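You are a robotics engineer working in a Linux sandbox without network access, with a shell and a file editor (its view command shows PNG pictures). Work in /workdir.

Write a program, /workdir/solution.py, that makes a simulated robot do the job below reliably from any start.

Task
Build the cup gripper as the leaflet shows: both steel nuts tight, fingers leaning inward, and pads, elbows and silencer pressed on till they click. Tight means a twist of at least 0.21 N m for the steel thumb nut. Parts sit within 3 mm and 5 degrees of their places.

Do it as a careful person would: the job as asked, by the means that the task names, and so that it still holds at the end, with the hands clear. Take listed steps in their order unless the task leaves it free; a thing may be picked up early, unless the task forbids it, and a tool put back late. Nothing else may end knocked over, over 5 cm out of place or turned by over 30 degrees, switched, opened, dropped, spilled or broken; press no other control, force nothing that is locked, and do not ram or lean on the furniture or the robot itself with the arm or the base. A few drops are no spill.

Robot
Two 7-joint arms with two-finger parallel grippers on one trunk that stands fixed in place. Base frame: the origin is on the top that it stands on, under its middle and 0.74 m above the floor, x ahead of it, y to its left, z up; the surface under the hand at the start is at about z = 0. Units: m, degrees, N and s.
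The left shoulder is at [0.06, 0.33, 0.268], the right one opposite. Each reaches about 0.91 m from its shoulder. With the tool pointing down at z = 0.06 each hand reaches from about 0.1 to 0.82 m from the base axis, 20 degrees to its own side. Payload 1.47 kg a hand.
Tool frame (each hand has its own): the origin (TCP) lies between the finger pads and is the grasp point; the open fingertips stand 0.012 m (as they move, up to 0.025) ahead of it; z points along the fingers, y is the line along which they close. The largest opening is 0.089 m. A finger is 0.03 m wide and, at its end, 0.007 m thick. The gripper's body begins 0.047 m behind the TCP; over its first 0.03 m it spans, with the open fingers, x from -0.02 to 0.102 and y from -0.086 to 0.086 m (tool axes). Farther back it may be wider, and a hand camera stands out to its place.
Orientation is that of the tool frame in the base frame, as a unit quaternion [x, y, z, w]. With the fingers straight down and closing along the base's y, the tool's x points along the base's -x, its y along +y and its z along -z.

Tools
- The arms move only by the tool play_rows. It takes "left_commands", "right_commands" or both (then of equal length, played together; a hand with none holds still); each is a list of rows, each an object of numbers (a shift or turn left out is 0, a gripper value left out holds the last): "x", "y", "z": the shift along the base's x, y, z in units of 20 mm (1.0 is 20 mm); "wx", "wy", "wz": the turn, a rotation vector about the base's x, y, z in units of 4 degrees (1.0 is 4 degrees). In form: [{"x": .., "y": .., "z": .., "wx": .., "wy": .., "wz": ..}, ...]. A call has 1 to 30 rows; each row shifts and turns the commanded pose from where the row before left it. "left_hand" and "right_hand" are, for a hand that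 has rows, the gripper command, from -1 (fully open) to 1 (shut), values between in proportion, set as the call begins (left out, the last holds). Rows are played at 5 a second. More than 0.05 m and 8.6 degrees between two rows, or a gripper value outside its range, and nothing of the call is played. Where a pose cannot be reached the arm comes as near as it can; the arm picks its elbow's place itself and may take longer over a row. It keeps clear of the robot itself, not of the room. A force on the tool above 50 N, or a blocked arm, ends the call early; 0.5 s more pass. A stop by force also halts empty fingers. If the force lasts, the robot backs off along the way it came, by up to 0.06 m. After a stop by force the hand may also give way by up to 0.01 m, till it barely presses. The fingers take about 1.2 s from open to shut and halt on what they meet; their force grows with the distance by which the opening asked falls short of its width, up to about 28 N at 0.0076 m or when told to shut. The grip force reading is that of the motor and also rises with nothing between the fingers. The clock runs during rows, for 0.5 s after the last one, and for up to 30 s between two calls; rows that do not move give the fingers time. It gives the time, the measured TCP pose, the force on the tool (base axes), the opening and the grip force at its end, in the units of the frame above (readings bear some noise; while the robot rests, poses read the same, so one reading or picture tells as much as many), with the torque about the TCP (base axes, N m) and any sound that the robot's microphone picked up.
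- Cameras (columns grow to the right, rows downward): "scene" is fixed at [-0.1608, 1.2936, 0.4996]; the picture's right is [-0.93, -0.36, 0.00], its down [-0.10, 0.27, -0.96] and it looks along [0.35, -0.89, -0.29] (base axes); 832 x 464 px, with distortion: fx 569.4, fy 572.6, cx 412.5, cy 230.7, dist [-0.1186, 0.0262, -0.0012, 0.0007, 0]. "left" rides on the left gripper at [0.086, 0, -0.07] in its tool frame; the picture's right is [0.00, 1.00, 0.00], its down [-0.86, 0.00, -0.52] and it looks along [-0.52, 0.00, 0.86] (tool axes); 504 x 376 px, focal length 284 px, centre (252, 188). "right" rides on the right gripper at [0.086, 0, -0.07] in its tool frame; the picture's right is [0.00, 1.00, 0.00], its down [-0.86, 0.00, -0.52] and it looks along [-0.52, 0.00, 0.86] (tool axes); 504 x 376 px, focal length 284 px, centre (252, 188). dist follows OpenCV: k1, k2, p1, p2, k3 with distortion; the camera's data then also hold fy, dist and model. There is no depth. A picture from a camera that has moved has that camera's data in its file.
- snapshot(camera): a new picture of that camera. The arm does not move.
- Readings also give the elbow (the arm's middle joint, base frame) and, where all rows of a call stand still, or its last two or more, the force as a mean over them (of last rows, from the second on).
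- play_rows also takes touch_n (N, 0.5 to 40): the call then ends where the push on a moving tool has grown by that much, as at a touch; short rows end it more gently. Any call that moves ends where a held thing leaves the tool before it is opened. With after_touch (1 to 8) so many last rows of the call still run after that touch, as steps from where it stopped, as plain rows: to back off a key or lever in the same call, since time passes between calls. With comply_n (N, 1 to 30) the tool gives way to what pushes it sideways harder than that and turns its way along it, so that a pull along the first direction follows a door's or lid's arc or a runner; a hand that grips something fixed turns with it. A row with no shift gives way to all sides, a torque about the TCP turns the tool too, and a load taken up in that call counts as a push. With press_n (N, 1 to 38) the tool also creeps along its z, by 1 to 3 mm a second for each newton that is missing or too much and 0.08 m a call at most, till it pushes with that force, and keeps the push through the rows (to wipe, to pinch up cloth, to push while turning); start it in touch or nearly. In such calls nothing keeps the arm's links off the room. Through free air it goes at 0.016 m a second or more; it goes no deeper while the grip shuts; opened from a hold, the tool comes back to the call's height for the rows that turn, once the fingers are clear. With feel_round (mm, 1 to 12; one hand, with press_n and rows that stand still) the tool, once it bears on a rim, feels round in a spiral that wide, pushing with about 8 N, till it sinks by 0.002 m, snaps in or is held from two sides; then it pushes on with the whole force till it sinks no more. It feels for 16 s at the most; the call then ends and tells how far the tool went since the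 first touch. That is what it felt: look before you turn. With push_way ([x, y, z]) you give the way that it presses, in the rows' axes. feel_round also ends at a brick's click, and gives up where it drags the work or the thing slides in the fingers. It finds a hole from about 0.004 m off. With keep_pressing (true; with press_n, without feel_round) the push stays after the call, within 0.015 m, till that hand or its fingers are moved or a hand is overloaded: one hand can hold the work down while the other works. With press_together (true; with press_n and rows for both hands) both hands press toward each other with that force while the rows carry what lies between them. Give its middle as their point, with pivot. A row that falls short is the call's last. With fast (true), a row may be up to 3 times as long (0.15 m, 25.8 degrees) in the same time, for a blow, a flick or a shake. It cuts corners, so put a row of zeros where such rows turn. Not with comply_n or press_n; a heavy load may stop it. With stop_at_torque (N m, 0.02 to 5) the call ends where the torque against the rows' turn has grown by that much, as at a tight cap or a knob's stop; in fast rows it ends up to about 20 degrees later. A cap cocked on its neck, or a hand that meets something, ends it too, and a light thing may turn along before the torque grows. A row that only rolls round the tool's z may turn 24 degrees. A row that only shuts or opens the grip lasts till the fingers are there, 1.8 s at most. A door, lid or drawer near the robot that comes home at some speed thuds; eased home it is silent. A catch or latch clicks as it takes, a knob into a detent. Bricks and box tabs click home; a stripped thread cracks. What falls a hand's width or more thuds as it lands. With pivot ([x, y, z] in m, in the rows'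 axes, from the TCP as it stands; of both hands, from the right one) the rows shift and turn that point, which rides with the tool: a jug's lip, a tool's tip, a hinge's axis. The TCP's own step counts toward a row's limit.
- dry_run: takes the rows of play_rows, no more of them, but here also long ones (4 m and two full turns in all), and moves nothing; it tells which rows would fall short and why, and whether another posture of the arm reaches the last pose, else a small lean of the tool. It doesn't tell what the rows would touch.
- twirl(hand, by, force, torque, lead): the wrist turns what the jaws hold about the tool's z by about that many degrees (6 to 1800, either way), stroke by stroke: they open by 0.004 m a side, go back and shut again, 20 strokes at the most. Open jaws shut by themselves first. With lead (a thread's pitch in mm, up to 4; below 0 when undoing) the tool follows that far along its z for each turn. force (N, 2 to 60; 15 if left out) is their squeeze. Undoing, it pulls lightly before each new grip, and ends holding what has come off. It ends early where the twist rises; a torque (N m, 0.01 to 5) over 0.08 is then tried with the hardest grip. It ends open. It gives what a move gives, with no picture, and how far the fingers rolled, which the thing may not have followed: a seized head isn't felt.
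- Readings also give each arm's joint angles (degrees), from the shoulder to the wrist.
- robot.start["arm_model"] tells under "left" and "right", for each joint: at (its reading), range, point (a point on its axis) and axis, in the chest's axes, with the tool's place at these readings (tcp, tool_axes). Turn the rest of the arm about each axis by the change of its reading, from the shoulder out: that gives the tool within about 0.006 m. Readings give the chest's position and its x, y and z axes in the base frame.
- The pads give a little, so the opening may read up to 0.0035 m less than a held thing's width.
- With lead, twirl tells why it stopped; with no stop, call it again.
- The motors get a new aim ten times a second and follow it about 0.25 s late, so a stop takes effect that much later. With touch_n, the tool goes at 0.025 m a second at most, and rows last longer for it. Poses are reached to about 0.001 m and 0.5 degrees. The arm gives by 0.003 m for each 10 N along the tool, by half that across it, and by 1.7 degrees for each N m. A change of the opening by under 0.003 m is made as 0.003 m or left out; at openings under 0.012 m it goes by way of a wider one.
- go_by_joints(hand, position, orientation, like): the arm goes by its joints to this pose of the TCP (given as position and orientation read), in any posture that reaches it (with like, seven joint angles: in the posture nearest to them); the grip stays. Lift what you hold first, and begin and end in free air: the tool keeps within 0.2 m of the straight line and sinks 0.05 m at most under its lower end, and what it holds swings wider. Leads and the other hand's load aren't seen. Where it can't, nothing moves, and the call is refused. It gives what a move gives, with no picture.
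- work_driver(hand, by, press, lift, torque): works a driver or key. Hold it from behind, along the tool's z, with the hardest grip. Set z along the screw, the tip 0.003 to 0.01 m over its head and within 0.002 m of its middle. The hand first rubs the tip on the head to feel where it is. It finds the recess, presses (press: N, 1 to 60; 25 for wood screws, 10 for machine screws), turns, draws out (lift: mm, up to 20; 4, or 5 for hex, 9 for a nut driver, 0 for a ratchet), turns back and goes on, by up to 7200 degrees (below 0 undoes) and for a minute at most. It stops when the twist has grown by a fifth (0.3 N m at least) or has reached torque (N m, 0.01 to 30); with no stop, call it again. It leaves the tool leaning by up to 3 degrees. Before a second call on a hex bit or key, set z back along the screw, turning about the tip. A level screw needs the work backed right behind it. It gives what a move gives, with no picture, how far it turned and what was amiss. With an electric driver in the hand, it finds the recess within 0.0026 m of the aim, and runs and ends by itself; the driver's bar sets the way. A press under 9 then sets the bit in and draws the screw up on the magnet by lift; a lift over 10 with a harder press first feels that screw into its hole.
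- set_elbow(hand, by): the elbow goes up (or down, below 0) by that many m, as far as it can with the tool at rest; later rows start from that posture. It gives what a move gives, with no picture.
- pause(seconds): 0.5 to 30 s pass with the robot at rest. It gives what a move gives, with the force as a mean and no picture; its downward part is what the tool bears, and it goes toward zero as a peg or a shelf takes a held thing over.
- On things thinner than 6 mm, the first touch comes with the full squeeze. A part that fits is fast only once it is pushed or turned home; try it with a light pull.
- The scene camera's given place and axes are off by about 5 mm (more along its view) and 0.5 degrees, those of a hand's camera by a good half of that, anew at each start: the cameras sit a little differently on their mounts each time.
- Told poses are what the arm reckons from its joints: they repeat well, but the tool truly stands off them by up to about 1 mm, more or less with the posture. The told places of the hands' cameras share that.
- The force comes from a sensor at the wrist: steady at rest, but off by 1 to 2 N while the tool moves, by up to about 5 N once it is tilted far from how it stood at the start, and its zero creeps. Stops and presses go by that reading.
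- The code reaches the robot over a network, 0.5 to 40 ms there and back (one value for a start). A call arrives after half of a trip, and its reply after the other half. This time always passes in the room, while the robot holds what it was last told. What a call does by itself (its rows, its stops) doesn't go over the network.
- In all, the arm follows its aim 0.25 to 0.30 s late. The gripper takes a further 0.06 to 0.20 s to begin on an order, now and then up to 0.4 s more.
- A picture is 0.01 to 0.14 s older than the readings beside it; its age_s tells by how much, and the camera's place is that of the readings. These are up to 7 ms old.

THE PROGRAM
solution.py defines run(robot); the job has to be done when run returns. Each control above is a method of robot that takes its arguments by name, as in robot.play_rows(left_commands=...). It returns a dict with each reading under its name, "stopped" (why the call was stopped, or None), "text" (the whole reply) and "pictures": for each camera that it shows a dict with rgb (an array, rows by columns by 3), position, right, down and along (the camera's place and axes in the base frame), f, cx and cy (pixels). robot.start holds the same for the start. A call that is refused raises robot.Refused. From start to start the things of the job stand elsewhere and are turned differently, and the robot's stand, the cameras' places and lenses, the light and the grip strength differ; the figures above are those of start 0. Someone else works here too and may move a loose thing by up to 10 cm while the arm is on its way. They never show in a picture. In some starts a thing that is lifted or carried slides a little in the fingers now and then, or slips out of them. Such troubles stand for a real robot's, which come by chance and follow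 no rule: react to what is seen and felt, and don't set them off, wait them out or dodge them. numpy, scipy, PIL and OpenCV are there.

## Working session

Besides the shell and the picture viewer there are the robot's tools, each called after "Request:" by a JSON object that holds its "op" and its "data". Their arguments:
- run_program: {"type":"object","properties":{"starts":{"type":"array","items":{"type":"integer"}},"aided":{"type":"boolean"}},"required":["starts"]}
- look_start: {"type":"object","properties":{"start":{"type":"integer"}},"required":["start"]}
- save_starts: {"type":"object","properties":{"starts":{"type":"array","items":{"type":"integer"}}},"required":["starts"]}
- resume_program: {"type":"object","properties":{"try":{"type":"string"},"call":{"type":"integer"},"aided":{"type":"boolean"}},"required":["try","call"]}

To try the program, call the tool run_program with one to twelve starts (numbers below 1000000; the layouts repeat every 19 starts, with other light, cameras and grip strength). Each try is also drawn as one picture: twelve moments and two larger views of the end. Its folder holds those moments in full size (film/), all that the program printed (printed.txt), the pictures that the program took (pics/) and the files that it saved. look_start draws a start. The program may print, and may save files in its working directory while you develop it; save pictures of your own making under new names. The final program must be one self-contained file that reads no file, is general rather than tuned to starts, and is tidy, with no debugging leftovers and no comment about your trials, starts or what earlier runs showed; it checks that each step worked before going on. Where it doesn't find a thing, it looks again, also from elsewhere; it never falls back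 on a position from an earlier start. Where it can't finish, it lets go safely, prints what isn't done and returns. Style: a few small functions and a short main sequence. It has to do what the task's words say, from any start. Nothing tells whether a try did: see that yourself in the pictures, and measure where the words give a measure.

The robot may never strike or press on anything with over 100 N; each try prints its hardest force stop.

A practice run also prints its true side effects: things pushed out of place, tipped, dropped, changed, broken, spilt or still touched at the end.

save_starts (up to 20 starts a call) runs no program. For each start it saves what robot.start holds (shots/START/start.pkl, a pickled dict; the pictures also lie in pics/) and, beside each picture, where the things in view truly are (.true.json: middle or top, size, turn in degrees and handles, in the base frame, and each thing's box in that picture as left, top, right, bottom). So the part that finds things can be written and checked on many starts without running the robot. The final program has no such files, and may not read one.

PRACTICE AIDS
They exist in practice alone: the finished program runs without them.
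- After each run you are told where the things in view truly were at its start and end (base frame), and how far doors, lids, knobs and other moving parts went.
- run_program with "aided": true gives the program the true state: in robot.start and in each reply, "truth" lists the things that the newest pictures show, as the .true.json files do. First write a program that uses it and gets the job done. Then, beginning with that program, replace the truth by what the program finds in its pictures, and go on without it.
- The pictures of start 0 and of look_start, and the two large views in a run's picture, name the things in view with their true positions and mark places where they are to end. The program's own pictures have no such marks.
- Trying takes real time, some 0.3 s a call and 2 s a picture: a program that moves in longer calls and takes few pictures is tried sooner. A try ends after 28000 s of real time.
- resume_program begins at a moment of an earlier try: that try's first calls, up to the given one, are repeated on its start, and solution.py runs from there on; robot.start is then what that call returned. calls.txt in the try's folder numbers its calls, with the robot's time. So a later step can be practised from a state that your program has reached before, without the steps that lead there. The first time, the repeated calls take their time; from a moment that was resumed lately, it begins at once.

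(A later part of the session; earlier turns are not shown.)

```bash
cd /workdir && wc -l src/* && cat build.sh && diff -r src /tmp/src_029 && echo same
```

```text
  182 src/a_geometry.py
  173 src/b_parts.py
  389 src/c_vision.py
  183 src/d_motion.py
  153 src/e_bench.py
  178 src/f_plan.py
  263 src/g_job.py
 1521 total
#!/bin/sh
# ./build.sh dev [extra] -> with instrumentation
cd /workdir; cat src/*.py > solution.py; [ "$1" = dev ] && cat dev/debug.py >> solution.py; [ -n "$2" ] && cat dev/$2.py >> solution.py; python -m py_compile solution.py; wc -l solution.py
same
```

```bash
cd /workdir && cat src/a_geometry.py src/b_parts.py
```

```text
"""Builds the cup gripper with two arms, guided by the hand cameras and the wrist force."""
import itertools
import re
from contextlib import suppress
from dataclasses import dataclass
from functools import cache, cached_property

import cv2
import numpy as np
from scipy.ndimage import maximum_filter1d
from scipy.spatial import ConvexHull
from scipy.spatial.transform import Rotation

MM = 0.001
X, Y, Z = np.eye(3)


class Trouble(Exception):
    """A step did not work out."""


# ---------------------------------------------------------------- geometry

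def unit(v):
    return v / (np.linalg.norm(v, axis=-1, keepdims=True) + 1e-12)


def frame(position=(0, 0, 0), turn=(0, 0, 0)):
    """A 4x4 pose from a position and a rotation vector in degrees."""
    pose = np.eye(4)
    pose[:3, :3] = cv2.Rodrigues(np.radians(np.array(turn, float)))[0]
    pose[:3, 3] = position
    return pose


def spin(degrees, axis=Z):
    return frame(turn=degrees * np.asarray(axis))


def shifted(pose, shift):
    return frame(shift) @ pose


def apply(pose, points):
    return np.asarray(points) @ pose[:3, :3].T + pose[:3, 3]


def turn_between(a, b):
    """The rotation vector (degrees, base axes) that takes pose a to pose b."""
    return Rotation.from_matrix(b[:3, :3] @ a[:3, :3].T).as_rotvec(degrees=True)


def apart(a, b):
    """The level distance between two poses."""
    return np.linalg.norm((a - b)[:2, 3])


def close(a, b):
    """Whether two poses stand over the same spot, turned much alike."""
    return np.linalg.norm(a - b) < 0.4 and apart(a, b) < 0.03


def heading(v):
    return np.degrees(np.arctan2(v[1], v[0]))


def wrap(degrees):
    return (degrees + 180) % 360 - 180


inv = np.linalg.inv
DOWN = spin(180, Y)


def spokes_round(axis, count):
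    angle = 2 * np.pi * np.arange(count)[:, None] / count
    first = unit(np.cross(Y, axis))
    return np.cos(angle) * first + np.sin(angle) * np.cross(axis, first)


class Shape:
    """A union of convex solids with the edges that show in pictures; drawn in mm, kept in m."""

    def __init__(self, step=2.0):
        self.step = step
        self.hulls = []
        self.solids = []                  # half spaces, one array per solid
        self.edges = np.zeros((0, 6))     # point, tangent
        self.rings = np.zeros((0, 8))     # centre, axis, radius, slope of round faces

    def solid(self, points):
        self.hulls.append(ConvexHull(np.asarray(points, float) * MM))
        self.solids.append(np.unique(self.hulls[-1].equations.round(7), axis=0))
        return self

    def shares(self, length):
        count = max(1, round(length / self.step))
        return (np.arange(count)[:, None] + 0.5) / count

    def line(self, *points):
        for a, b in itertools.pairwise(np.array(points, float)):
            along = a + self.shares(np.linalg.norm(b - a)) * (b - a)
            self.edges = np.r_[self.edges, np.c_[along * MM, np.tile(unit(b - a), (len(along), 1))]]
        return self

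    def rectangle(self, xs, ys, z):
        return self.line(*[(xs[i], ys[j], z) for i, j in ((0, 0), (1, 0), (1, 1), (0, 1), (0, 0))])

    def prism(self, outline, ys):
        """An outline in x and z, drawn out along y."""
        near, far = ([(x, y, z) for x, z in outline] for y in ys)
        for a, b in zip(near, far):
            self.line(a, b)
        return self.line(*near, near[0]).line(*far, far[0]).solid(near + far)

    def box(self, xs, ys, zs):
        return self.prism([(xs[0], zs[0]), (xs[1], zs[0]), (xs[1], zs[1]), (xs[0], zs[1])], ys)

    def circle(self, centre, radius, axis=Z):
        spokes = spokes_round(axis, max(8, round(2 * np.pi * radius / self.step)))
        self.edges = np.r_[self.edges, np.c_[(centre + radius * spokes) * MM, np.cross(axis, spokes)]]
        return self

    def turned(self, profile, rims=(), foot=(0, 0, 0), axis=Z):
        """A round body from (radius, height) pairs; rims lists those that are sharp edges."""
        for (r0, h0), (r1, h1) in itertools.pairwise(profile):
            if h1 > h0:
                self.solid(np.concatenate([foot + h * axis + r * spokes_round(axis, 16)
                                           for r, h in ((r0, h0), (r1, h1))]))
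                for t in self.shares(np.hypot(r1 - r0, h1 - h0))[:, 0]:
                    centre, radius = foot + (h0 + t * (h1 - h0)) * axis, r0 + t * (r1 - r0)
                    self.rings = np.r_[self.rings, [[*centre * MM, *axis, radius * MM, (r1 - r0) / (h1 - h0)]]]
        for radius, height in (profile[i] for i in rims):
            self.circle(foot + height * axis, radius, axis)
        return self

    @cached_property
    def corners(self):
        return np.concatenate([hull.points for hull in self.hulls])

    @cached_property
    def middle(self):
        return (self.corners.min(0) + self.corners.max(0)) / 2

    @cached_property
    def radius(self):
        return np.linalg.norm(self.corners - self.middle, axis=1).max()

    @cached_property
    def cloud(self):
        """Points all over the surface, about 6 mm apart."""
        found = []
        for a, b, c in np.concatenate([hull.points[hull.simplices] for hull in self.hulls]):
            count = int(np.linalg.norm([a - b, b - c, c - a], axis=1).max() / (6 * MM)) + 1
            i, j = np.array(np.tril_indices(count + 1))[..., None] / count
            found.append(a + i * (b - a) + j * (c - b))
        found = np.concatenate([self.corners, *found])
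        return found[np.unique((found / (5 * MM)).round(), axis=0, return_index=True)[1]]

    def contour(self, eye):
        """Points and tangents of the edges and outlines that can be seen from eye."""
        centre, axis, radius, slope = np.split(self.rings, [3, 6, 7], axis=1)
        height = ((eye - centre) * axis).sum(1, keepdims=True)
        side = eye - centre - height * axis
        cos = (radius + slope * height) / (np.linalg.norm(side, axis=1, keepdims=True) + 1e-9)
        found = [self.edges]
        for sin in np.sqrt(np.maximum(1 - cos ** 2, 0)) * np.array([1, -1])[:, None, None]:
            spoke = cos * unit(side) + sin * np.cross(axis, unit(side))
            found.append(np.c_[centre + radius * spoke, unit(axis + slope * spoke)][abs(cos[:, 0]) < 0.97])
        found = np.concatenate(found)
        found = found[self.entry(eye, found[:, :3], -0.25 * MM) == 1]
        return found[:, :3], found[:, 3:]

    def entry(self, starts, ends, grow=0.0):
        """The share of each line from start to end that lies before the shape; 1 where it is not met."""
        first = np.ones(len(ends))
        for planes in self.solids:
            rate = (ends - starts) @ planes[:, :3].T + 1e-12
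            cut = (grow - starts @ planes[:, :3].T - planes[:, 3]) / rate
            enter, leave = np.where(rate < 0, cut, 0).max(1), np.where(rate > 0, cut, 1).min(1)
            first = np.where(enter < np.minimum(leave, first), enter, first)
        return first


# ---------------------------------------------------------------- the parts and the robot's hand

def both(half):
    return -half, half


def housing_shape():
    shape = Shape(4).box(both(28), both(113), (0, 35)).box((-66, -28), both(68), (0, 15))
    shape.rectangle(both(15.1), both(73.4), 35)
    for y in (-100, 100):
        shape.turned([(4.2, 46), (4.2, 62), (3.2, 63)], [2], (0, y, 0))
    for y, radius in ((-48, 2.8), (0, 4.2), (48, 2.8)):
        shape.turned([(radius, 15), (radius, 25), (radius - 1, 26.5)], [0, 2], (-50, y, 0))
    return shape


def cover_shape():
    shape = Shape(4).box(both(28), both(113), (0.9, 11))
    for z, side in itertools.product((0.9, 11), (-1, 1)):
        shape.rectangle(both(11.4), (side * 25.2, side * 62.9), z).circle((0, side * 100, z), 4)
    return shape.circle((0, 0, 11), 6).circle((0, 0, 0.9), 6)


def jaw_shape():
    shape = Shape().prism([(-27.5, 0), (25.8, 0), (35.5, 11), (-27.5, 11)], both(15))
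    shape.box(both(14.7), both(10.6), (11, 29))
    for x in (-9, 9):
        shape.turned([(2.8, 29), (2.8, 39.5), (1.8, 40.5)], [0, 2], (x, 0, 0))
    return shape


def finger_shape():
    outline = [(-15, 0), (15, 0), (15, 12), (18.1, 50), (18.1, 57.5), (2.3, 57.5), (2.3, 50), (-15, 12)]
    shape = Shape()
    for y in both(10.9):
        shape.line(*[(x, y, z) for x, z in outline + outline[:1]])
    for x, z in (outline[i] for i in (0, 1, 4, 5, 7)):
        shape.line((x, -10.9, z), (x, 10.9, z))
    for slab in ((0, 1, 2, 7), (2, 3, 6, 7), (3, 4, 5, 6)):
        shape.solid([(outline[i][0], y, outline[i][1]) for i in slab for y in both(10.9)])
    return shape.turned([(3.8, 57.5), (3.8, 74.7), (2.8, 75.7)], [0, 2], (10.2, 0, 0))


def piston_shape():
    return Shape().turned([(14.5, 0), (14.5, 13), (12, 13), (5.5, 27), (5.5, 46), (4.5, 47)], [0, 1, 5])


def nut_shape():
    shape = Shape().turned([(10, 0), (10, 8), (14.7, 8), (14.7, 20.5)], [0, 2, 3])
    return shape.circle((0, 0, 20.5), 4.2).circle((0, 0, 0), 4.2)


def silencer_shape():
    return Shape().turned([(10, 0), (10, 29.5), (7, 36)], [0, 2]).circle((0, 0, 0), 4.8)


def pad_shape():
    return Shape().turned([(10.2, 0), (10.2, 24)], [0, 1]).circle((0, 0, 0), 4.8).circle((0, 0, 0), 3.7)


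def elbow_shape():
    shape = Shape(1.5).turned([(7.7, 0), (7.7, 23.5), (6.6, 26.5), (4, 28.3)], [0, 2]).circle((0, 0, 0), 3.1)
    seam = [(np.sqrt(7.7 ** 2 - y ** 2), y, 19.9 + z) for _, y, z in 5 * spokes_round(X, 20)]
    return shape.line(*seam, seam[0]).turned([(5, 6), (5, 15.7)], [1], (0, 0, 19.9), X)


def leaflet_shape():
    face = [(-96.3, -210, 4.7), (52.3, -210, 262), (52.3, 210, 262), (-96.3, 210, 4.7)]
    side = [(-96.3, 0), (-96.3, 4.7), (52.3, 262), (97, 0)]
    return Shape(12).line(*face, face[0]).solid([(x, y, z) for x, z in side for y in both(210)])


def stand_shape():
    """The robot's own feet: the camera mast on its bracket, and the two arms up to their shoulders."""
    shape = Shape(50).turned([(48, 0), (48, 90)]).box((-110, 73), both(29), (85, 110)).box((-150, 18), both(18), (110, 700))
    for y in both(330):
        shape.turned([(64, 0), (64, 12), (50, 12), (50, 170), (65, 180), (65, 330)], foot=(60, y, 0))
        shape.box((-60, 60), (y - 25, y + 25), (0, 70))
    return shape


@dataclass
class Grip:
    across: np.ndarray     # the line along which the fingers close
    point: tuple           # where they meet, in mm
    depth: float           # how far the fingertips reach past that point, in mm
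    width: float           # in mm


@dataclass(eq=False)
class Kind:
    name: str
    shape: Shape
    count: int
    colour: tuple          # brightness, redness and greenness beside the bench's
    sweep: int             # the range of turns about its z that has to be searched; 0 if it is round
    downs: tuple = (-Z,)   # its directions that point down as it is laid out
    tumbles: tuple = ()    # those that may point down after a fall
    grips: tuple = ()      # the best first

    def likeness(self, colours):
        """From 0 to 1, how well the colours agree with its own."""
        tolerance = np.array([0.6, 0.15 + 0.3 * abs(self.colour[1]), 0.15])
        return np.exp(-(((colours - np.array(self.colour)) / tolerance) ** 2).sum(-1))

    def rest(self, down):
        """The pose at rest on the bench, with its middle over the origin."""
        turn = Rotation.align_vectors([-Z], [unit(np.array(down, float))])[0]
        pose = frame(turn=turn.as_rotvec(degrees=True))
        x, y, _ = apply(pose, self.shape.middle)
        return shifted(pose, (-x, -y, -apply(pose, self.shape.corners)[:, 2].min()))

    def alike(self, pose):
        """The poses that cannot be told from this one, turned about the vertical."""
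        return [pose @ spin(yaw) for yaw in range(0, 360, self.sweep or 15)] if abs(pose[2, 2]) > 0.95 else [pose]


STEEL = (-0.1, -0.08, -0.02)
STAND = Kind('stand', stand_shape(), 1, STEEL, 360)
HOUSING = Kind('housing', housing_shape(), 1, (-1.05, -0.18, -0.05), 360)
BENCH_EDGE = Kind('edge', Shape(20).line((0, -900, 0), (0, 900, 0)).solid(np.r_[np.eye(3), -np.eye(3)]), 1, STEEL, 0)
LEAFLET = Kind('leaflet', leaflet_shape(), 2, (0.2, -0.09, -0.03), 30)
COVER = Kind('cover', cover_shape(), 1, (-0.55, -0.36, 0.36), 180, grips=[Grip(X, (0, 0, 6), 3.5, 56)])
PISTON = Kind('piston', piston_shape(), 1, (-0.8, 1.35, 0.41), 0, tumbles=((1, 0, 0.27),), grips=[Grip(Y, (0, 0, 41), 8, 12)])
JAW = Kind('jaw', jaw_shape(), 2, STEEL, 360, tumbles=((0, 1, 0.24), (0, -1, 0.24), (-1, 0, 0.54), (1, 0, 0.83)),
           grips=[Grip(Y, (0, 0, 22), 7, 22), Grip(X, (0, 0, 35), 20, 30), Grip(Y, (0, 0, 16), 12, 30)])
NUT = Kind('nut', nut_shape(), 2, STEEL, 0, tumbles=(Z, X, (1, 0, -0.59)),
           grips=[Grip(Y, (0, 0, 23), 13, 30), Grip(Y, (2, 0, 13), 6, 30)])
SILENCER = Kind('silencer', silencer_shape(), 1, (0.25, -0.06, -0.01), 0, downs=(X,), tumbles=(-Z, Z),
                grips=[Grip(Y, (0, 0, 22), 8, 20), Grip(Y, (8, 0, 14), 10, 20)])
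ELBOW = Kind('elbow', elbow_shape(), 2, (-0.33, -1.1, -0.03), 360, downs=((0.19, 1, 0), (0.19, -1, 0)),
             tumbles=(-Z, Z, -X), grips=[Grip(Y, (0, 0, 22), 14, 16), Grip(X, (4, 0, 19.5), 11.5, 25),
                                         Grip(Z, (0, 0, 14), 8, 28), Grip(Y, (10, 0, 17), 9, 16)])
FINGER = Kind('finger', finger_shape(), 2, STEEL, 360, tumbles=(Y, -Y, (1, 0, -0.06), (-1, 0, 0.34)),
              grips=[Grip(Y, (6, 0, 46), 8, 22), Grip(X, (9.7, 0, 54), 4, 17), Grip(X, (0, 0, 4), 8, 30)])
PAD = Kind('pad', pad_shape(), 2, (-0.5, 1.42, 0.1), 0, tumbles=(X, Z),
           grips=[Grip(Y, (0, 0, 24), 16, 22), Grip(Y, (7, 0, 12), 10, 22)])


def fingertip(opening):
    """How far the fingertips stand ahead of the TCP; the fingers swing on links."""
    return np.sqrt(0.055 ** 2 - (opening / 2 - 0.009) ** 2) - 0.030


def finger_outline(gap):
    """The lines where the open fingers stand out against the bench, in the tool frame."""
    tip, shape = fingertip(gap * MM) / MM, Shape(0.7)
    for side in (-1, 1):
        for line in (((15, 7.7, -13), (15, 7.7, -2.5)), ((15, 2.7, -1.4), (15, 6.8, -1.4)), ((9, 13.1, -12), (9, 13.1, -30)),
                     ((-12, 0, -1.8), (12, 0, -1.8)), ((-14, 0, -4), (-14, 0, -30))):
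            shape.line(*[(x, side * (gap / 2 + y), tip + z) for x, y, z in line])
    return shape.solid(np.r_[np.eye(3), -np.eye(3)])


@cache
def hand_shape(gap):
    """The hand with its fingers gap mm apart, its camera and the wrist, in the tool frame."""
    tip, shape = fingertip(gap * MM) / MM, Shape(50)
    for side in (-1, 1):
        for half, outline in ((15, [(0, 0), (7.5, 0), (7.5, -38), (0, -38)]),
                              (9, [(2, -9), (13, -9), (13, -40), (2, -40)]),
                              (13, [(3, -38), (15, -38), (46, -62 - gap / 6), (40 - gap / 2, -110), (8 - gap / 2, -80)])):
            shape.solid([(x, side * (gap / 2 + y), tip + z) for x in both(half) for y, z in outline])
    shape.prism([(-20, -44), (33, -44), (38, -90), (38, -150), (-38, -150), (-38, -90)], both(52))
    shape.box((-57, -30), both(18), (-115, -80))
    shape.prism([(70, -80), (102, -60), (114, -80), (82, -102)], both(24))
    shape.prism([(30, -150), (30, -125), (82, -85), (95, -95)], both(15))
    return shape.turned([(42, -200), (42, -150)])


WRIST = Shape().turned([(35, -305), (62, -275), (62, -220), (35, -190)]).cloud[::5]
```

```bash
cd /workdir && cat src/c_vision.py
```

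```text
# ---------------------------------------------------------------- seeing

BENCH_POINTS = np.mgrid[0:0.5:0.008, -0.9:0.9:0.008, :1].reshape(3, -1).T
BENCH_COLOUR = -0.6, 0.2, 0.02
BINS = 8                   # directions of edges
FINE = 16384               # slopes are kept as whole numbers of 1 / FINE, and ridges as hundredths, to save memory


@dataclass(eq=False)
class Thing:
    kind: Kind
    pose: np.ndarray
    score: float = 0.0
    stops: tuple = ()      # where it has been set down on its way
    drawn: tuple = None    # its heights over the bench, kept while it stays

    @property
    def middle(self):
        return apply(self.pose, self.kind.shape.middle)


def of_kind(things, kind):
    return [thing for thing in things if thing.kind is kind]


def blur(image, sigma):
    return cv2.GaussianBlur(image.astype('float32'), (0, 0), sigma)


def disc(radius):
    return cv2.getStructuringElement(cv2.MORPH_ELLIPSE, (2 * radius + 1,) * 2)


class View:
    """A picture of a hand camera, prepared for matching outlines."""

    def __init__(self, arm, picture):
        self.arm, self.tool, self.gap = arm, arm.pose, round(arm.opening / MM)
        self.focal, self.centre = picture['f'], np.array([picture['cx'], picture['cy']]) - 0.5
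        self.picture, self.size, self.spreads = picture, np.array(picture['rgb'].shape[1::-1]), {}

    @property
    def rgb(self):
        return blur(self.picture['rgb'], 0.7) / 255

    @property
    def camera(self):
        return self.tool @ self.arm.mount

    def pixels(self, local):
        return local[..., :2] / np.maximum(local[..., 2:], 0.01) * self.focal + self.centre

    def project(self, points):
        return self.pixels(apply(inv(self.camera), points))

    def scale(self, point):
        return self.focal / max(np.linalg.norm(point - self.camera[:3, 3]), 0.05)

    def at(self, image, points):
        """The image's values where the points show; at its border for points beyond."""
        u, v = np.moveaxis(np.clip(self.project(points) + 0.5, 0, self.size - 1).astype(int), -1, 0)
        return image[v, u]

    def shows(self, points):
        return self.at(self.free, points) > 0

    @cached_property
    def free(self):
        """1 where the picture is neither covered by the hand nor near its border."""
        free = np.zeros(self.size[::-1], 'uint8')
        free[3:-3, 3:-3] = 1
        for hull in hand_shape(self.gap).hulls[:7]:
            self.fill(free, apply(self.tool, hull.points), 0)
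        return cv2.erode(free, disc(3))

    def fill(self, mask, corners, value):
        if (apply(inv(self.camera), corners)[:, 2] > 0).any():
            cv2.fillConvexPoly(mask, cv2.convexHull(self.project(corners).round().astype('int32')), value)

    def covered(self, things):
        """Which pixels show one of the things, or lie close beside one."""
        mask = np.zeros_like(self.free)
        for thing in things:
            for hull in thing.kind.shape.hulls:
                self.fill(mask, apply(thing.pose, hull.points), 1)
        return cv2.dilate(mask, disc(9)) > 0

    @cached_property
    def colour(self):
        """Log brightness, redness and greenness of each pixel beside those of the bench."""
        colour = np.log(self.rgb + 0.02) @ np.array([[1 / 3, 1 / 3, 1 / 3], [1, 0, -1], [-0.5, 1, -0.5]]).T
        samples = np.r_[self.at(colour, BENCH_POINTS)[self.shows(BENCH_POINTS)], [BENCH_COLOUR]]
        bench = np.median(samples, axis=0)
        for scale in (2, 1, 1):
            weight = np.exp(-(((samples - bench) / (0.3, 0.05, 0.03) / scale) ** 2).sum(1)) + 1e-12
            bench = weight @ samples / weight.sum()
        return (colour - bench).astype('float16')

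    @cached_property
    def slopes(self):
        mix = np.array([[1, 1, 1], [4.5, 0, -4.5], [-2.25, 4.5, -2.25]], 'float32') / 3
        rgb = self.rgb
        channels = np.sqrt(rgb * 0.65 / np.quantile(rgb[::4, ::4], 0.8).item()) @ mix.T
        return [cv2.Sobel(channels, cv2.CV_32F, *order, scale=FINE / 8).round().astype('int16') for order in ((1, 0), (0, 1))]

    def outline(self, thing, others=()):
        """The thing's contour where the others do not hide it: points, their pixels and normals there."""
        points, tangents = thing.kind.shape.contour(apply(inv(thing.pose), self.camera[:3, 3]))
        seen = ~hidden(self.camera[:3, 3], apply(thing.pose, points), set(others) - {thing})
        points, tangents = points[seen], tangents[seen]
        points, ahead = apply(thing.pose, points), apply(thing.pose, points + 0.1 * MM * tangents)
        pixels = self.project(points)
        along = (self.project(ahead) - pixels) / (0.1 * MM) * thing.kind.shape.step * MM
        return points, pixels, along[:, ::-1] * (-1, 1)

    def edge_offsets(self, pixels, normals, reach):
        """How far along each normal the picture has an edge, and how far to trust it."""
        steps = np.arange(-reach - 1, reach + 1.1, 0.5)
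        probes = np.float32(pixels[:, None] + steps[:, None] * normals[:, None])
        gx, gy = (cv2.remap(slope, probes, None, cv2.INTER_CUBIC) / FINE for slope in self.slopes)
        nx, ny = normals.T[..., None, None]
        across, along = np.linalg.norm(gx * nx + gy * ny, axis=2), np.linalg.norm(gx * ny - gy * nx, axis=2)
        before, here, after = across[:, :-2], across[:, 1:-1], across[:, 2:]
        peak = (here > before) & (here >= after) & (here > 1.5 * along[:, 1:-1])
        best = np.arange(len(pixels)), (peak * here ** 0.3 * np.exp(-(steps[1:-1] / reach) ** 2)).argmax(1)
        before, here, after, peak = before[best], here[best], after[best], peak[best]
        offset = peak * (steps[1:-1][best[1]] + (before - after) / (4 * (before - 2 * here + after) - 1e-9))
        return offset, peak * here ** 2 / (here ** 2 + 0.007 ** 2) / (1 + (2 * offset / reach) ** 2) ** 2

    def match(self, thing, shifts, step, others=()):
        """The length of the thing's outline that the picture bears out, for each of its shifts."""
        points, _, normals = self.outline(thing, others)
        local = apply(inv(self.camera), points)
        scale = self.scale(thing.middle)
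        pixels = self.pixels((local[:, None] + shifts @ self.camera[:3, :3]).astype('float32'))
        u, v = (np.clip(pixels[..., i] + 0.5, 0, self.size[i] - 1).astype('int32') for i in (0, 1))
        bins = (np.arctan2(normals[:, 1], normals[:, 0]) / np.pi * BINS).round().astype('int32') % BINS
        found = self.evidence(int(np.clip(0.5 * step * scale, 1, 8)))[bins[:, None], v, u]
        return np.linalg.norm(normals, axis=1) / (100 * scale) @ found

    @cached_property
    def ridges(self):
        """For each direction, how clearly an edge runs through each pixel, from 0 to 100."""
        gx, gy = np.float32(self.slopes) / FINE
        cos, sin = (gx * gx - gy * gy).sum(2), (2 * gx * gy).sum(2)
        strength = np.hypot(cos, sin) ** 0.5
        strength = np.maximum(strength - blur(strength, 2), 0) ** 2
        clear, angle = strength / (strength + 0.005 ** 2) * self.free, np.arctan2(sin, cos) / 2
        return [np.uint8(100 * clear * np.cos(angle - k * np.pi / BINS) ** 16 + 0.5) for k in range(BINS)]

    def evidence(self, spread):
        """The ridges, spread by some pixels, less what any outline would find nearby."""
        if spread not in self.spreads:
            wide = np.array([cv2.dilate(ridge, disc(spread)) for ridge in self.ridges])
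            chance = np.uint8(cv2.blur(wide.mean(0), (41, 41)) + 15.5)
            self.spreads[spread] = np.int8(wide * self.free) - np.int8(chance * self.free)
        return self.spreads[spread]


def moved(pose, twist, pivot):
    """The pose after a small shift (mm) and turn (degrees) about the pivot, both in the base axes."""
    return frame(pivot + twist[:3] * MM, twist[3:]) @ shifted(pose, -pivot)


ON_BENCH = (10, 10, 0.7, 0.2, 0.2, 10)     # how far a pose may be off: mm along and degrees about x, y, z
ARM_PLAY = (0.3, 0.3, 0.3, 0.05, 0.05, 0.05)


def refine(slack, views, reaches=(4, 3, 2, 2, 1.5), others=()):
    """Fits outlines to edges. slack maps each thing to move, and each arm whose camera mount is to be
    corrected, to how far it may be off. Each thing's score becomes the share of its outline found."""
    things = [key for key in slack if isinstance(key, Thing)]
    slack = {**slack, **{view: ARM_PLAY for view in views}}
    slots = {key: np.arange(6 * i, 6 * i + 6) for i, key in enumerate(slack)}
    prior, total = np.concatenate(list(slack.values())) ** -2.0, np.zeros(6 * len(slack))
    told = [view.tool for view in views]
    for reach in reaches:
        matrix, vector = np.diag(prior), -prior * total
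        for thing in things:
            found = seen = 1e-9
            for view in views:
                points, pixels, normals = view.outline(thing, [*things, *others])
                keep = view.shows(points)
                if not keep.any():
                    continue
                points, length, normals = points[keep], np.linalg.norm(normals[keep], axis=1), unit(normals[keep])
                offset, trust = view.edge_offsets(pixels[keep], normals, reach)
                found, seen = found + length @ trust, seen + length.sum()
                pull = np.stack([((view.project(points + 0.01 * MM * axis) - pixels[keep]) * normals).sum(1) * 100
                                 for axis in (X, Y, Z)], axis=1)
                rate = lambda pivot: np.c_[pull, np.radians(np.cross((points - pivot) / MM, pull))]
                rates = {thing: rate(thing.middle), view: -rate(view.tool[:3, 3])}
                if view.arm in slack:
                    rates[view.arm] = rates[view] @ np.kron(np.eye(2), view.tool[:3, :3])
                slot, rates = np.concatenate([slots[key] for key in rates]), np.hstack(list(rates.values()))
                weighted = rates.T * trust * np.minimum(length, 6) / (4 * reach)
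                matrix[np.ix_(slot, slot)] += weighted @ rates
                vector[slot] += weighted @ offset
            thing.score = found / seen
        change = np.linalg.solve(matrix, vector)
        total += change
        for key, slot in slots.items():
            if isinstance(key, Thing):
                key.pose = moved(key.pose, change[slot], key.middle)
            elif isinstance(key, View):
                key.tool = moved(key.tool, change[slot], key.tool[:3, 3])
            else:
                key.mount = moved(key.mount, change[slot], np.zeros(3))
    for view, tool in zip(views, told):
        view.tool = tool


def hidden(eye, points, things):
    """Which points lie behind one of the things."""
    behind, rays = np.zeros(len(points), bool), unit(points - eye)
    for thing in things:
        if len(rays) and np.linalg.norm(np.cross(rays, thing.middle - eye), axis=1).min() < thing.kind.shape.radius:
            back = inv(thing.pose)
            behind |= thing.kind.shape.entry(apply(back, eye), apply(back, points), -0.4 * MM) < 1
    return behind


def lattice(*spans, step):
    return np.stack(np.meshgrid(*(np.arange(-span, span + step / 2, step) for span in spans)), -1).reshape(-1, 3)


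def aim_at_fingers(views):
    """Shifts the camera mount of the views' arm so that its own fingers show where they are."""
    view = View(views[0].arm, dict(views[0].picture, rgb=np.median([each.picture['rgb'] for each in views], axis=0)))
    view.free = np.ones_like(view.free)
    fingers = Thing(Kind('fingers', finger_outline(view.gap), 1, STEEL, 360), view.tool)
    shifts = lattice(0.01, 0.01, 0.01, step=MM)
    fingers.pose = shifted(fingers.pose, shifts[view.match(fingers, shifts, MM).argmax()])
    refine({fingers: (5, 5, 5, 0.01, 0.01, 0.01)}, [view])
    view.arm.mount = inv(fingers.pose) @ view.camera


def search(kind, downs, spot, span, views):
    """The best fit of a thing of that kind at rest on the bench within span of the spot."""
    step = np.clip(kind.shape.radius / 24, 2.5 * MM, 10 * MM)
    turn, shifts, tries = np.degrees(1.5 * step / kind.shape.radius), lattice(span, span, 0, step=step), []
    for down in downs:
        sweep = kind.sweep or (360 if any(down[:2]) else 1)
        for yaw in np.arange(-sweep / 2, sweep / 2, turn):
            thing = Thing(kind, frame((*spot[:2], 0), yaw * Z) @ kind.rest(down))
            matches = sum(view.match(thing, shifts, step) for view in views)
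            tries.append(Thing(kind, shifted(thing.pose, shifts[matches.argmax()]), matches.max()))
    finalists = []
    for thing in sorted(tries, key=lambda thing: -thing.score):
        if len(finalists) < 4 and all(np.linalg.norm(turn_between(thing.pose, other.pose)) > 2.5 * turn
                                      for other in finalists):
            finalists.append(thing)
    for thing in finalists:
        scale = max(view.scale(thing.middle) for view in views)
        refine({thing: ON_BENCH}, views, np.geomspace(max(1.5 * step * scale, 3), 1.5, 5))
    return max(finalists, key=lambda thing: support(thing, views))


def support(thing, views, others=()):
    """The length of the thing's outline that the pictures bear out, less what chance would give."""
    return sum(view.match(thing, np.zeros((1, 3)), 0, others)[0] for view in views)


def credit(thing, views, shade=0):
    """How well the pictures bear the thing out in outline and colour: 0.25 or more where it is there."""
    shape = thing.kind.shape
    points = apply(thing.pose, 0.7 * shape.cloud + 0.3 * shape.middle)
    colours = np.concatenate([view.at(view.colour, points)[view.shows(points)] for view in views], dtype=float)
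    if len(colours) < len(points) / 2:
        return 0
    colours[:, 0] = np.minimum(colours[:, 0] + shade, thing.kind.colour[0])     # glare may make it any brighter
    return thing.score * min(1, 2 * np.quantile(thing.kind.likeness(colours), 0.7))


def best_views(views, spot, count=5):
    """Those of the views that show the spot from nearest."""
    around = spot + lattice(0.02, 0.02, 0, step=0.02)
    showing = [view for view in views if view.shows(around).mean() > 0.6]
    return sorted(showing, key=lambda view: -view.scale(spot))[:count]


# ---------------------------------------------------------------- the bench from above

CELL = 2 * MM
CELLS = np.moveaxis(np.mgrid[-100:426, -500:500, :1], 0, -1)[:, :, 0] * CELL
COARSE = CELLS[::2, ::2]


def cell_of(points):
    index = ((points[..., :2] - CELLS[0, 0, :2]) / CELL + 0.5).astype(int)
    return np.clip(index[..., 0], 0, CELLS.shape[0] - 1), np.clip(index[..., 1], 0, CELLS.shape[1] - 1)


def heights(things):
    """How high the things stand over each cell."""
    tops = np.zeros(CELLS.shape[:2], 'float32')
    for thing in things:
        if thing.drawn is None or not np.array_equal(thing.drawn[0], thing.pose):
            i, j = cell_of(apply(thing.pose, thing.kind.shape.corners))
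            patch = np.s_[i.min():i.max() + 1, j.min():j.max() + 1]
            floor, back = CELLS[patch].reshape(-1, 3), inv(thing.pose)
            top = 1 - thing.kind.shape.entry(apply(back, floor + Z), apply(back, floor))
            thing.drawn = thing.pose, patch, top.reshape(tops[patch].shape)
        _, patch, top = thing.drawn
        tops[patch] = np.maximum(tops[patch], top)
    return tops


def agreed(views, images, points, share):
    """For each point, the value that this share of the pictures showing it stay under; 0 if under two do."""
    stack = np.float32([np.where(view.shows(points), view.at(image, points), np.inf) for view, image in zip(views, images)])
    count = np.isfinite(stack).sum(0)
    rank = ((count - 0.5) * share).astype(int)
    return np.where(count >= 2, np.take_along_axis(np.sort(stack, axis=0), rank[None], 0)[0], 0)


class Plan:
    """What a set of pictures shows on the bench: where it is not bare, and in which colours."""

    def __init__(self, views):
        self.views, self.edges = views, [np.float16(blur(np.max(view.ridges, 0), 4) / 100) for view in views]
        self.busy = np.minimum(agreed(views, self.edges, COARSE + 0.012 * Z, 0.3) / 0.1, 1) ** 2
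        self.colour = np.dstack([agreed(views, [view.colour[..., i] for view in views], COARSE + 0.012 * Z, 0.5)
                                 for i in range(3)])

    def unexplained(self, known, margin):
        return self.busy * (cv2.dilate(heights(known), disc(round(margin / CELL)))[::2, ::2] == 0)

    def spots(self, kind, known):
        """Where a thing of that kind may be, the likeliest first: in a patch of its size and colour near the housing."""
        alike, size = self.unexplained(known, 0.012) * kind.likeness(self.colour), kind.shape.radius / (2 * CELL)
        if kind.shape.radius > 0.1:
            level = blur(kind.likeness(self.colour) * cv2.dilate(self.unexplained(known, 0.012), disc(8)), size / 3)
        else:
            _, labels, stats, _ = cv2.connectedComponentsWithStats((alike > 0.15).astype('uint8'))
            area = cv2.dilate(np.where(labels, stats[labels, cv2.CC_STAT_AREA], 0).astype('float32'), disc(4))
            level = blur(alike, 3) / (1 + (area / (12 * size ** 2)) ** 2)
        for housing in of_kind(known, HOUSING):
            level *= np.exp(-(np.linalg.norm(COARSE - housing.middle, axis=2) / 0.55) ** 4)
        peaks = (level == cv2.dilate(level, disc(round(size / 2) + 4))) & (level > 0.03)
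        return COARSE[peaks][np.argsort(-level[peaks])] + 0.012 * Z

    def clutter(self, known):
        """How high the things stand that are not known."""
        edges = [np.where(view.covered(known), np.inf, image) for view, image in zip(self.views, self.edges)]
        alive = (self.unexplained(known, 0.02) > 0.5) & (agreed(self.views, edges, COARSE + 0.012 * Z, 0.3) > 0.07)
        alive = cv2.morphologyEx(alive.astype('uint8'), cv2.MORPH_OPEN, disc(2)) > 0
        tops = np.zeros(alive.shape, 'float32')
        for z in (0.03, 0.05, 0.075, 0.1, 0.13, 0.17, 0.28):
            tops[alive] = z
            near = cv2.dilate(alive.astype('uint8'), disc(1)) > 0
            alive[near] = agreed(self.views, edges, COARSE[near] + z * Z, 0.2) > 0.07
        tops = cv2.morphologyEx(tops, cv2.MORPH_CLOSE, disc(5))
        return np.kron(tops, np.ones((2, 2), 'float32'))


def discover(kinds, plan, known, fallen):
    """Adds to the known things the missing ones of these kinds, which look much alike."""
    for spot in plan.spots(kinds[0], known)[:2 * sum(kind.count for kind in kinds) + 3]:
        missing = [kind for kind in kinds if len(of_kind(known, kind)) < kind.count]
        views = best_views(plan.views, spot)
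        if missing and len(views) > 1 and not cv2.dilate(heights(known), disc(4))[cell_of(spot)]:
            span = max(0.04 if fallen else 0.0225, 0.4 * kinds[0].shape.radius)
            fits = [search(kind, kind.downs + kind.tumbles * fallen, spot, span, views) for kind in missing]
            best = max(fits, key=lambda thing: support(thing, views))
            if credit(best, views) > 0.28 and all(np.linalg.norm(best.middle - thing.middle) > 0.015 for thing in known):
                known.append(best)


def discover_leaflets(views):
    """The leaflets that stand along the back of the bench, facing the robot."""
    fits, found = [], []
    for spot in np.array([0.6, 0, 0.1]) + np.outer((-0.45, 0, 0.45), Y):
        near = [view for view in views if view.scale(spot) > 450]
        fits += [search(LEAFLET, LEAFLET.downs, spot, 0.24, near)] if near else []
    for fit in sorted(fits, key=lambda fit: -fit.score):
        if credit(fit, views) > 0.6 and all(np.linalg.norm(fit.middle - other.middle) > 0.35 for other in found):
            found.append(fit)
    return found


def discover_wall(views, things):
    """How far ahead the bench ends at the wall; where that does not show, how far the things on it reach."""
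    known = max((apply(thing.pose, thing.kind.shape.corners)[:, 0].max() for thing in things))
    shifts = np.outer(np.arange(0, 0.4, 0.004), X)
    matches = sum(view.match(Thing(BENCH_EDGE, frame(known * X)), shifts, 0.004) for view in views)
    return known + shifts[matches.argmax(), 0] * (matches.max() > 0.15)
```

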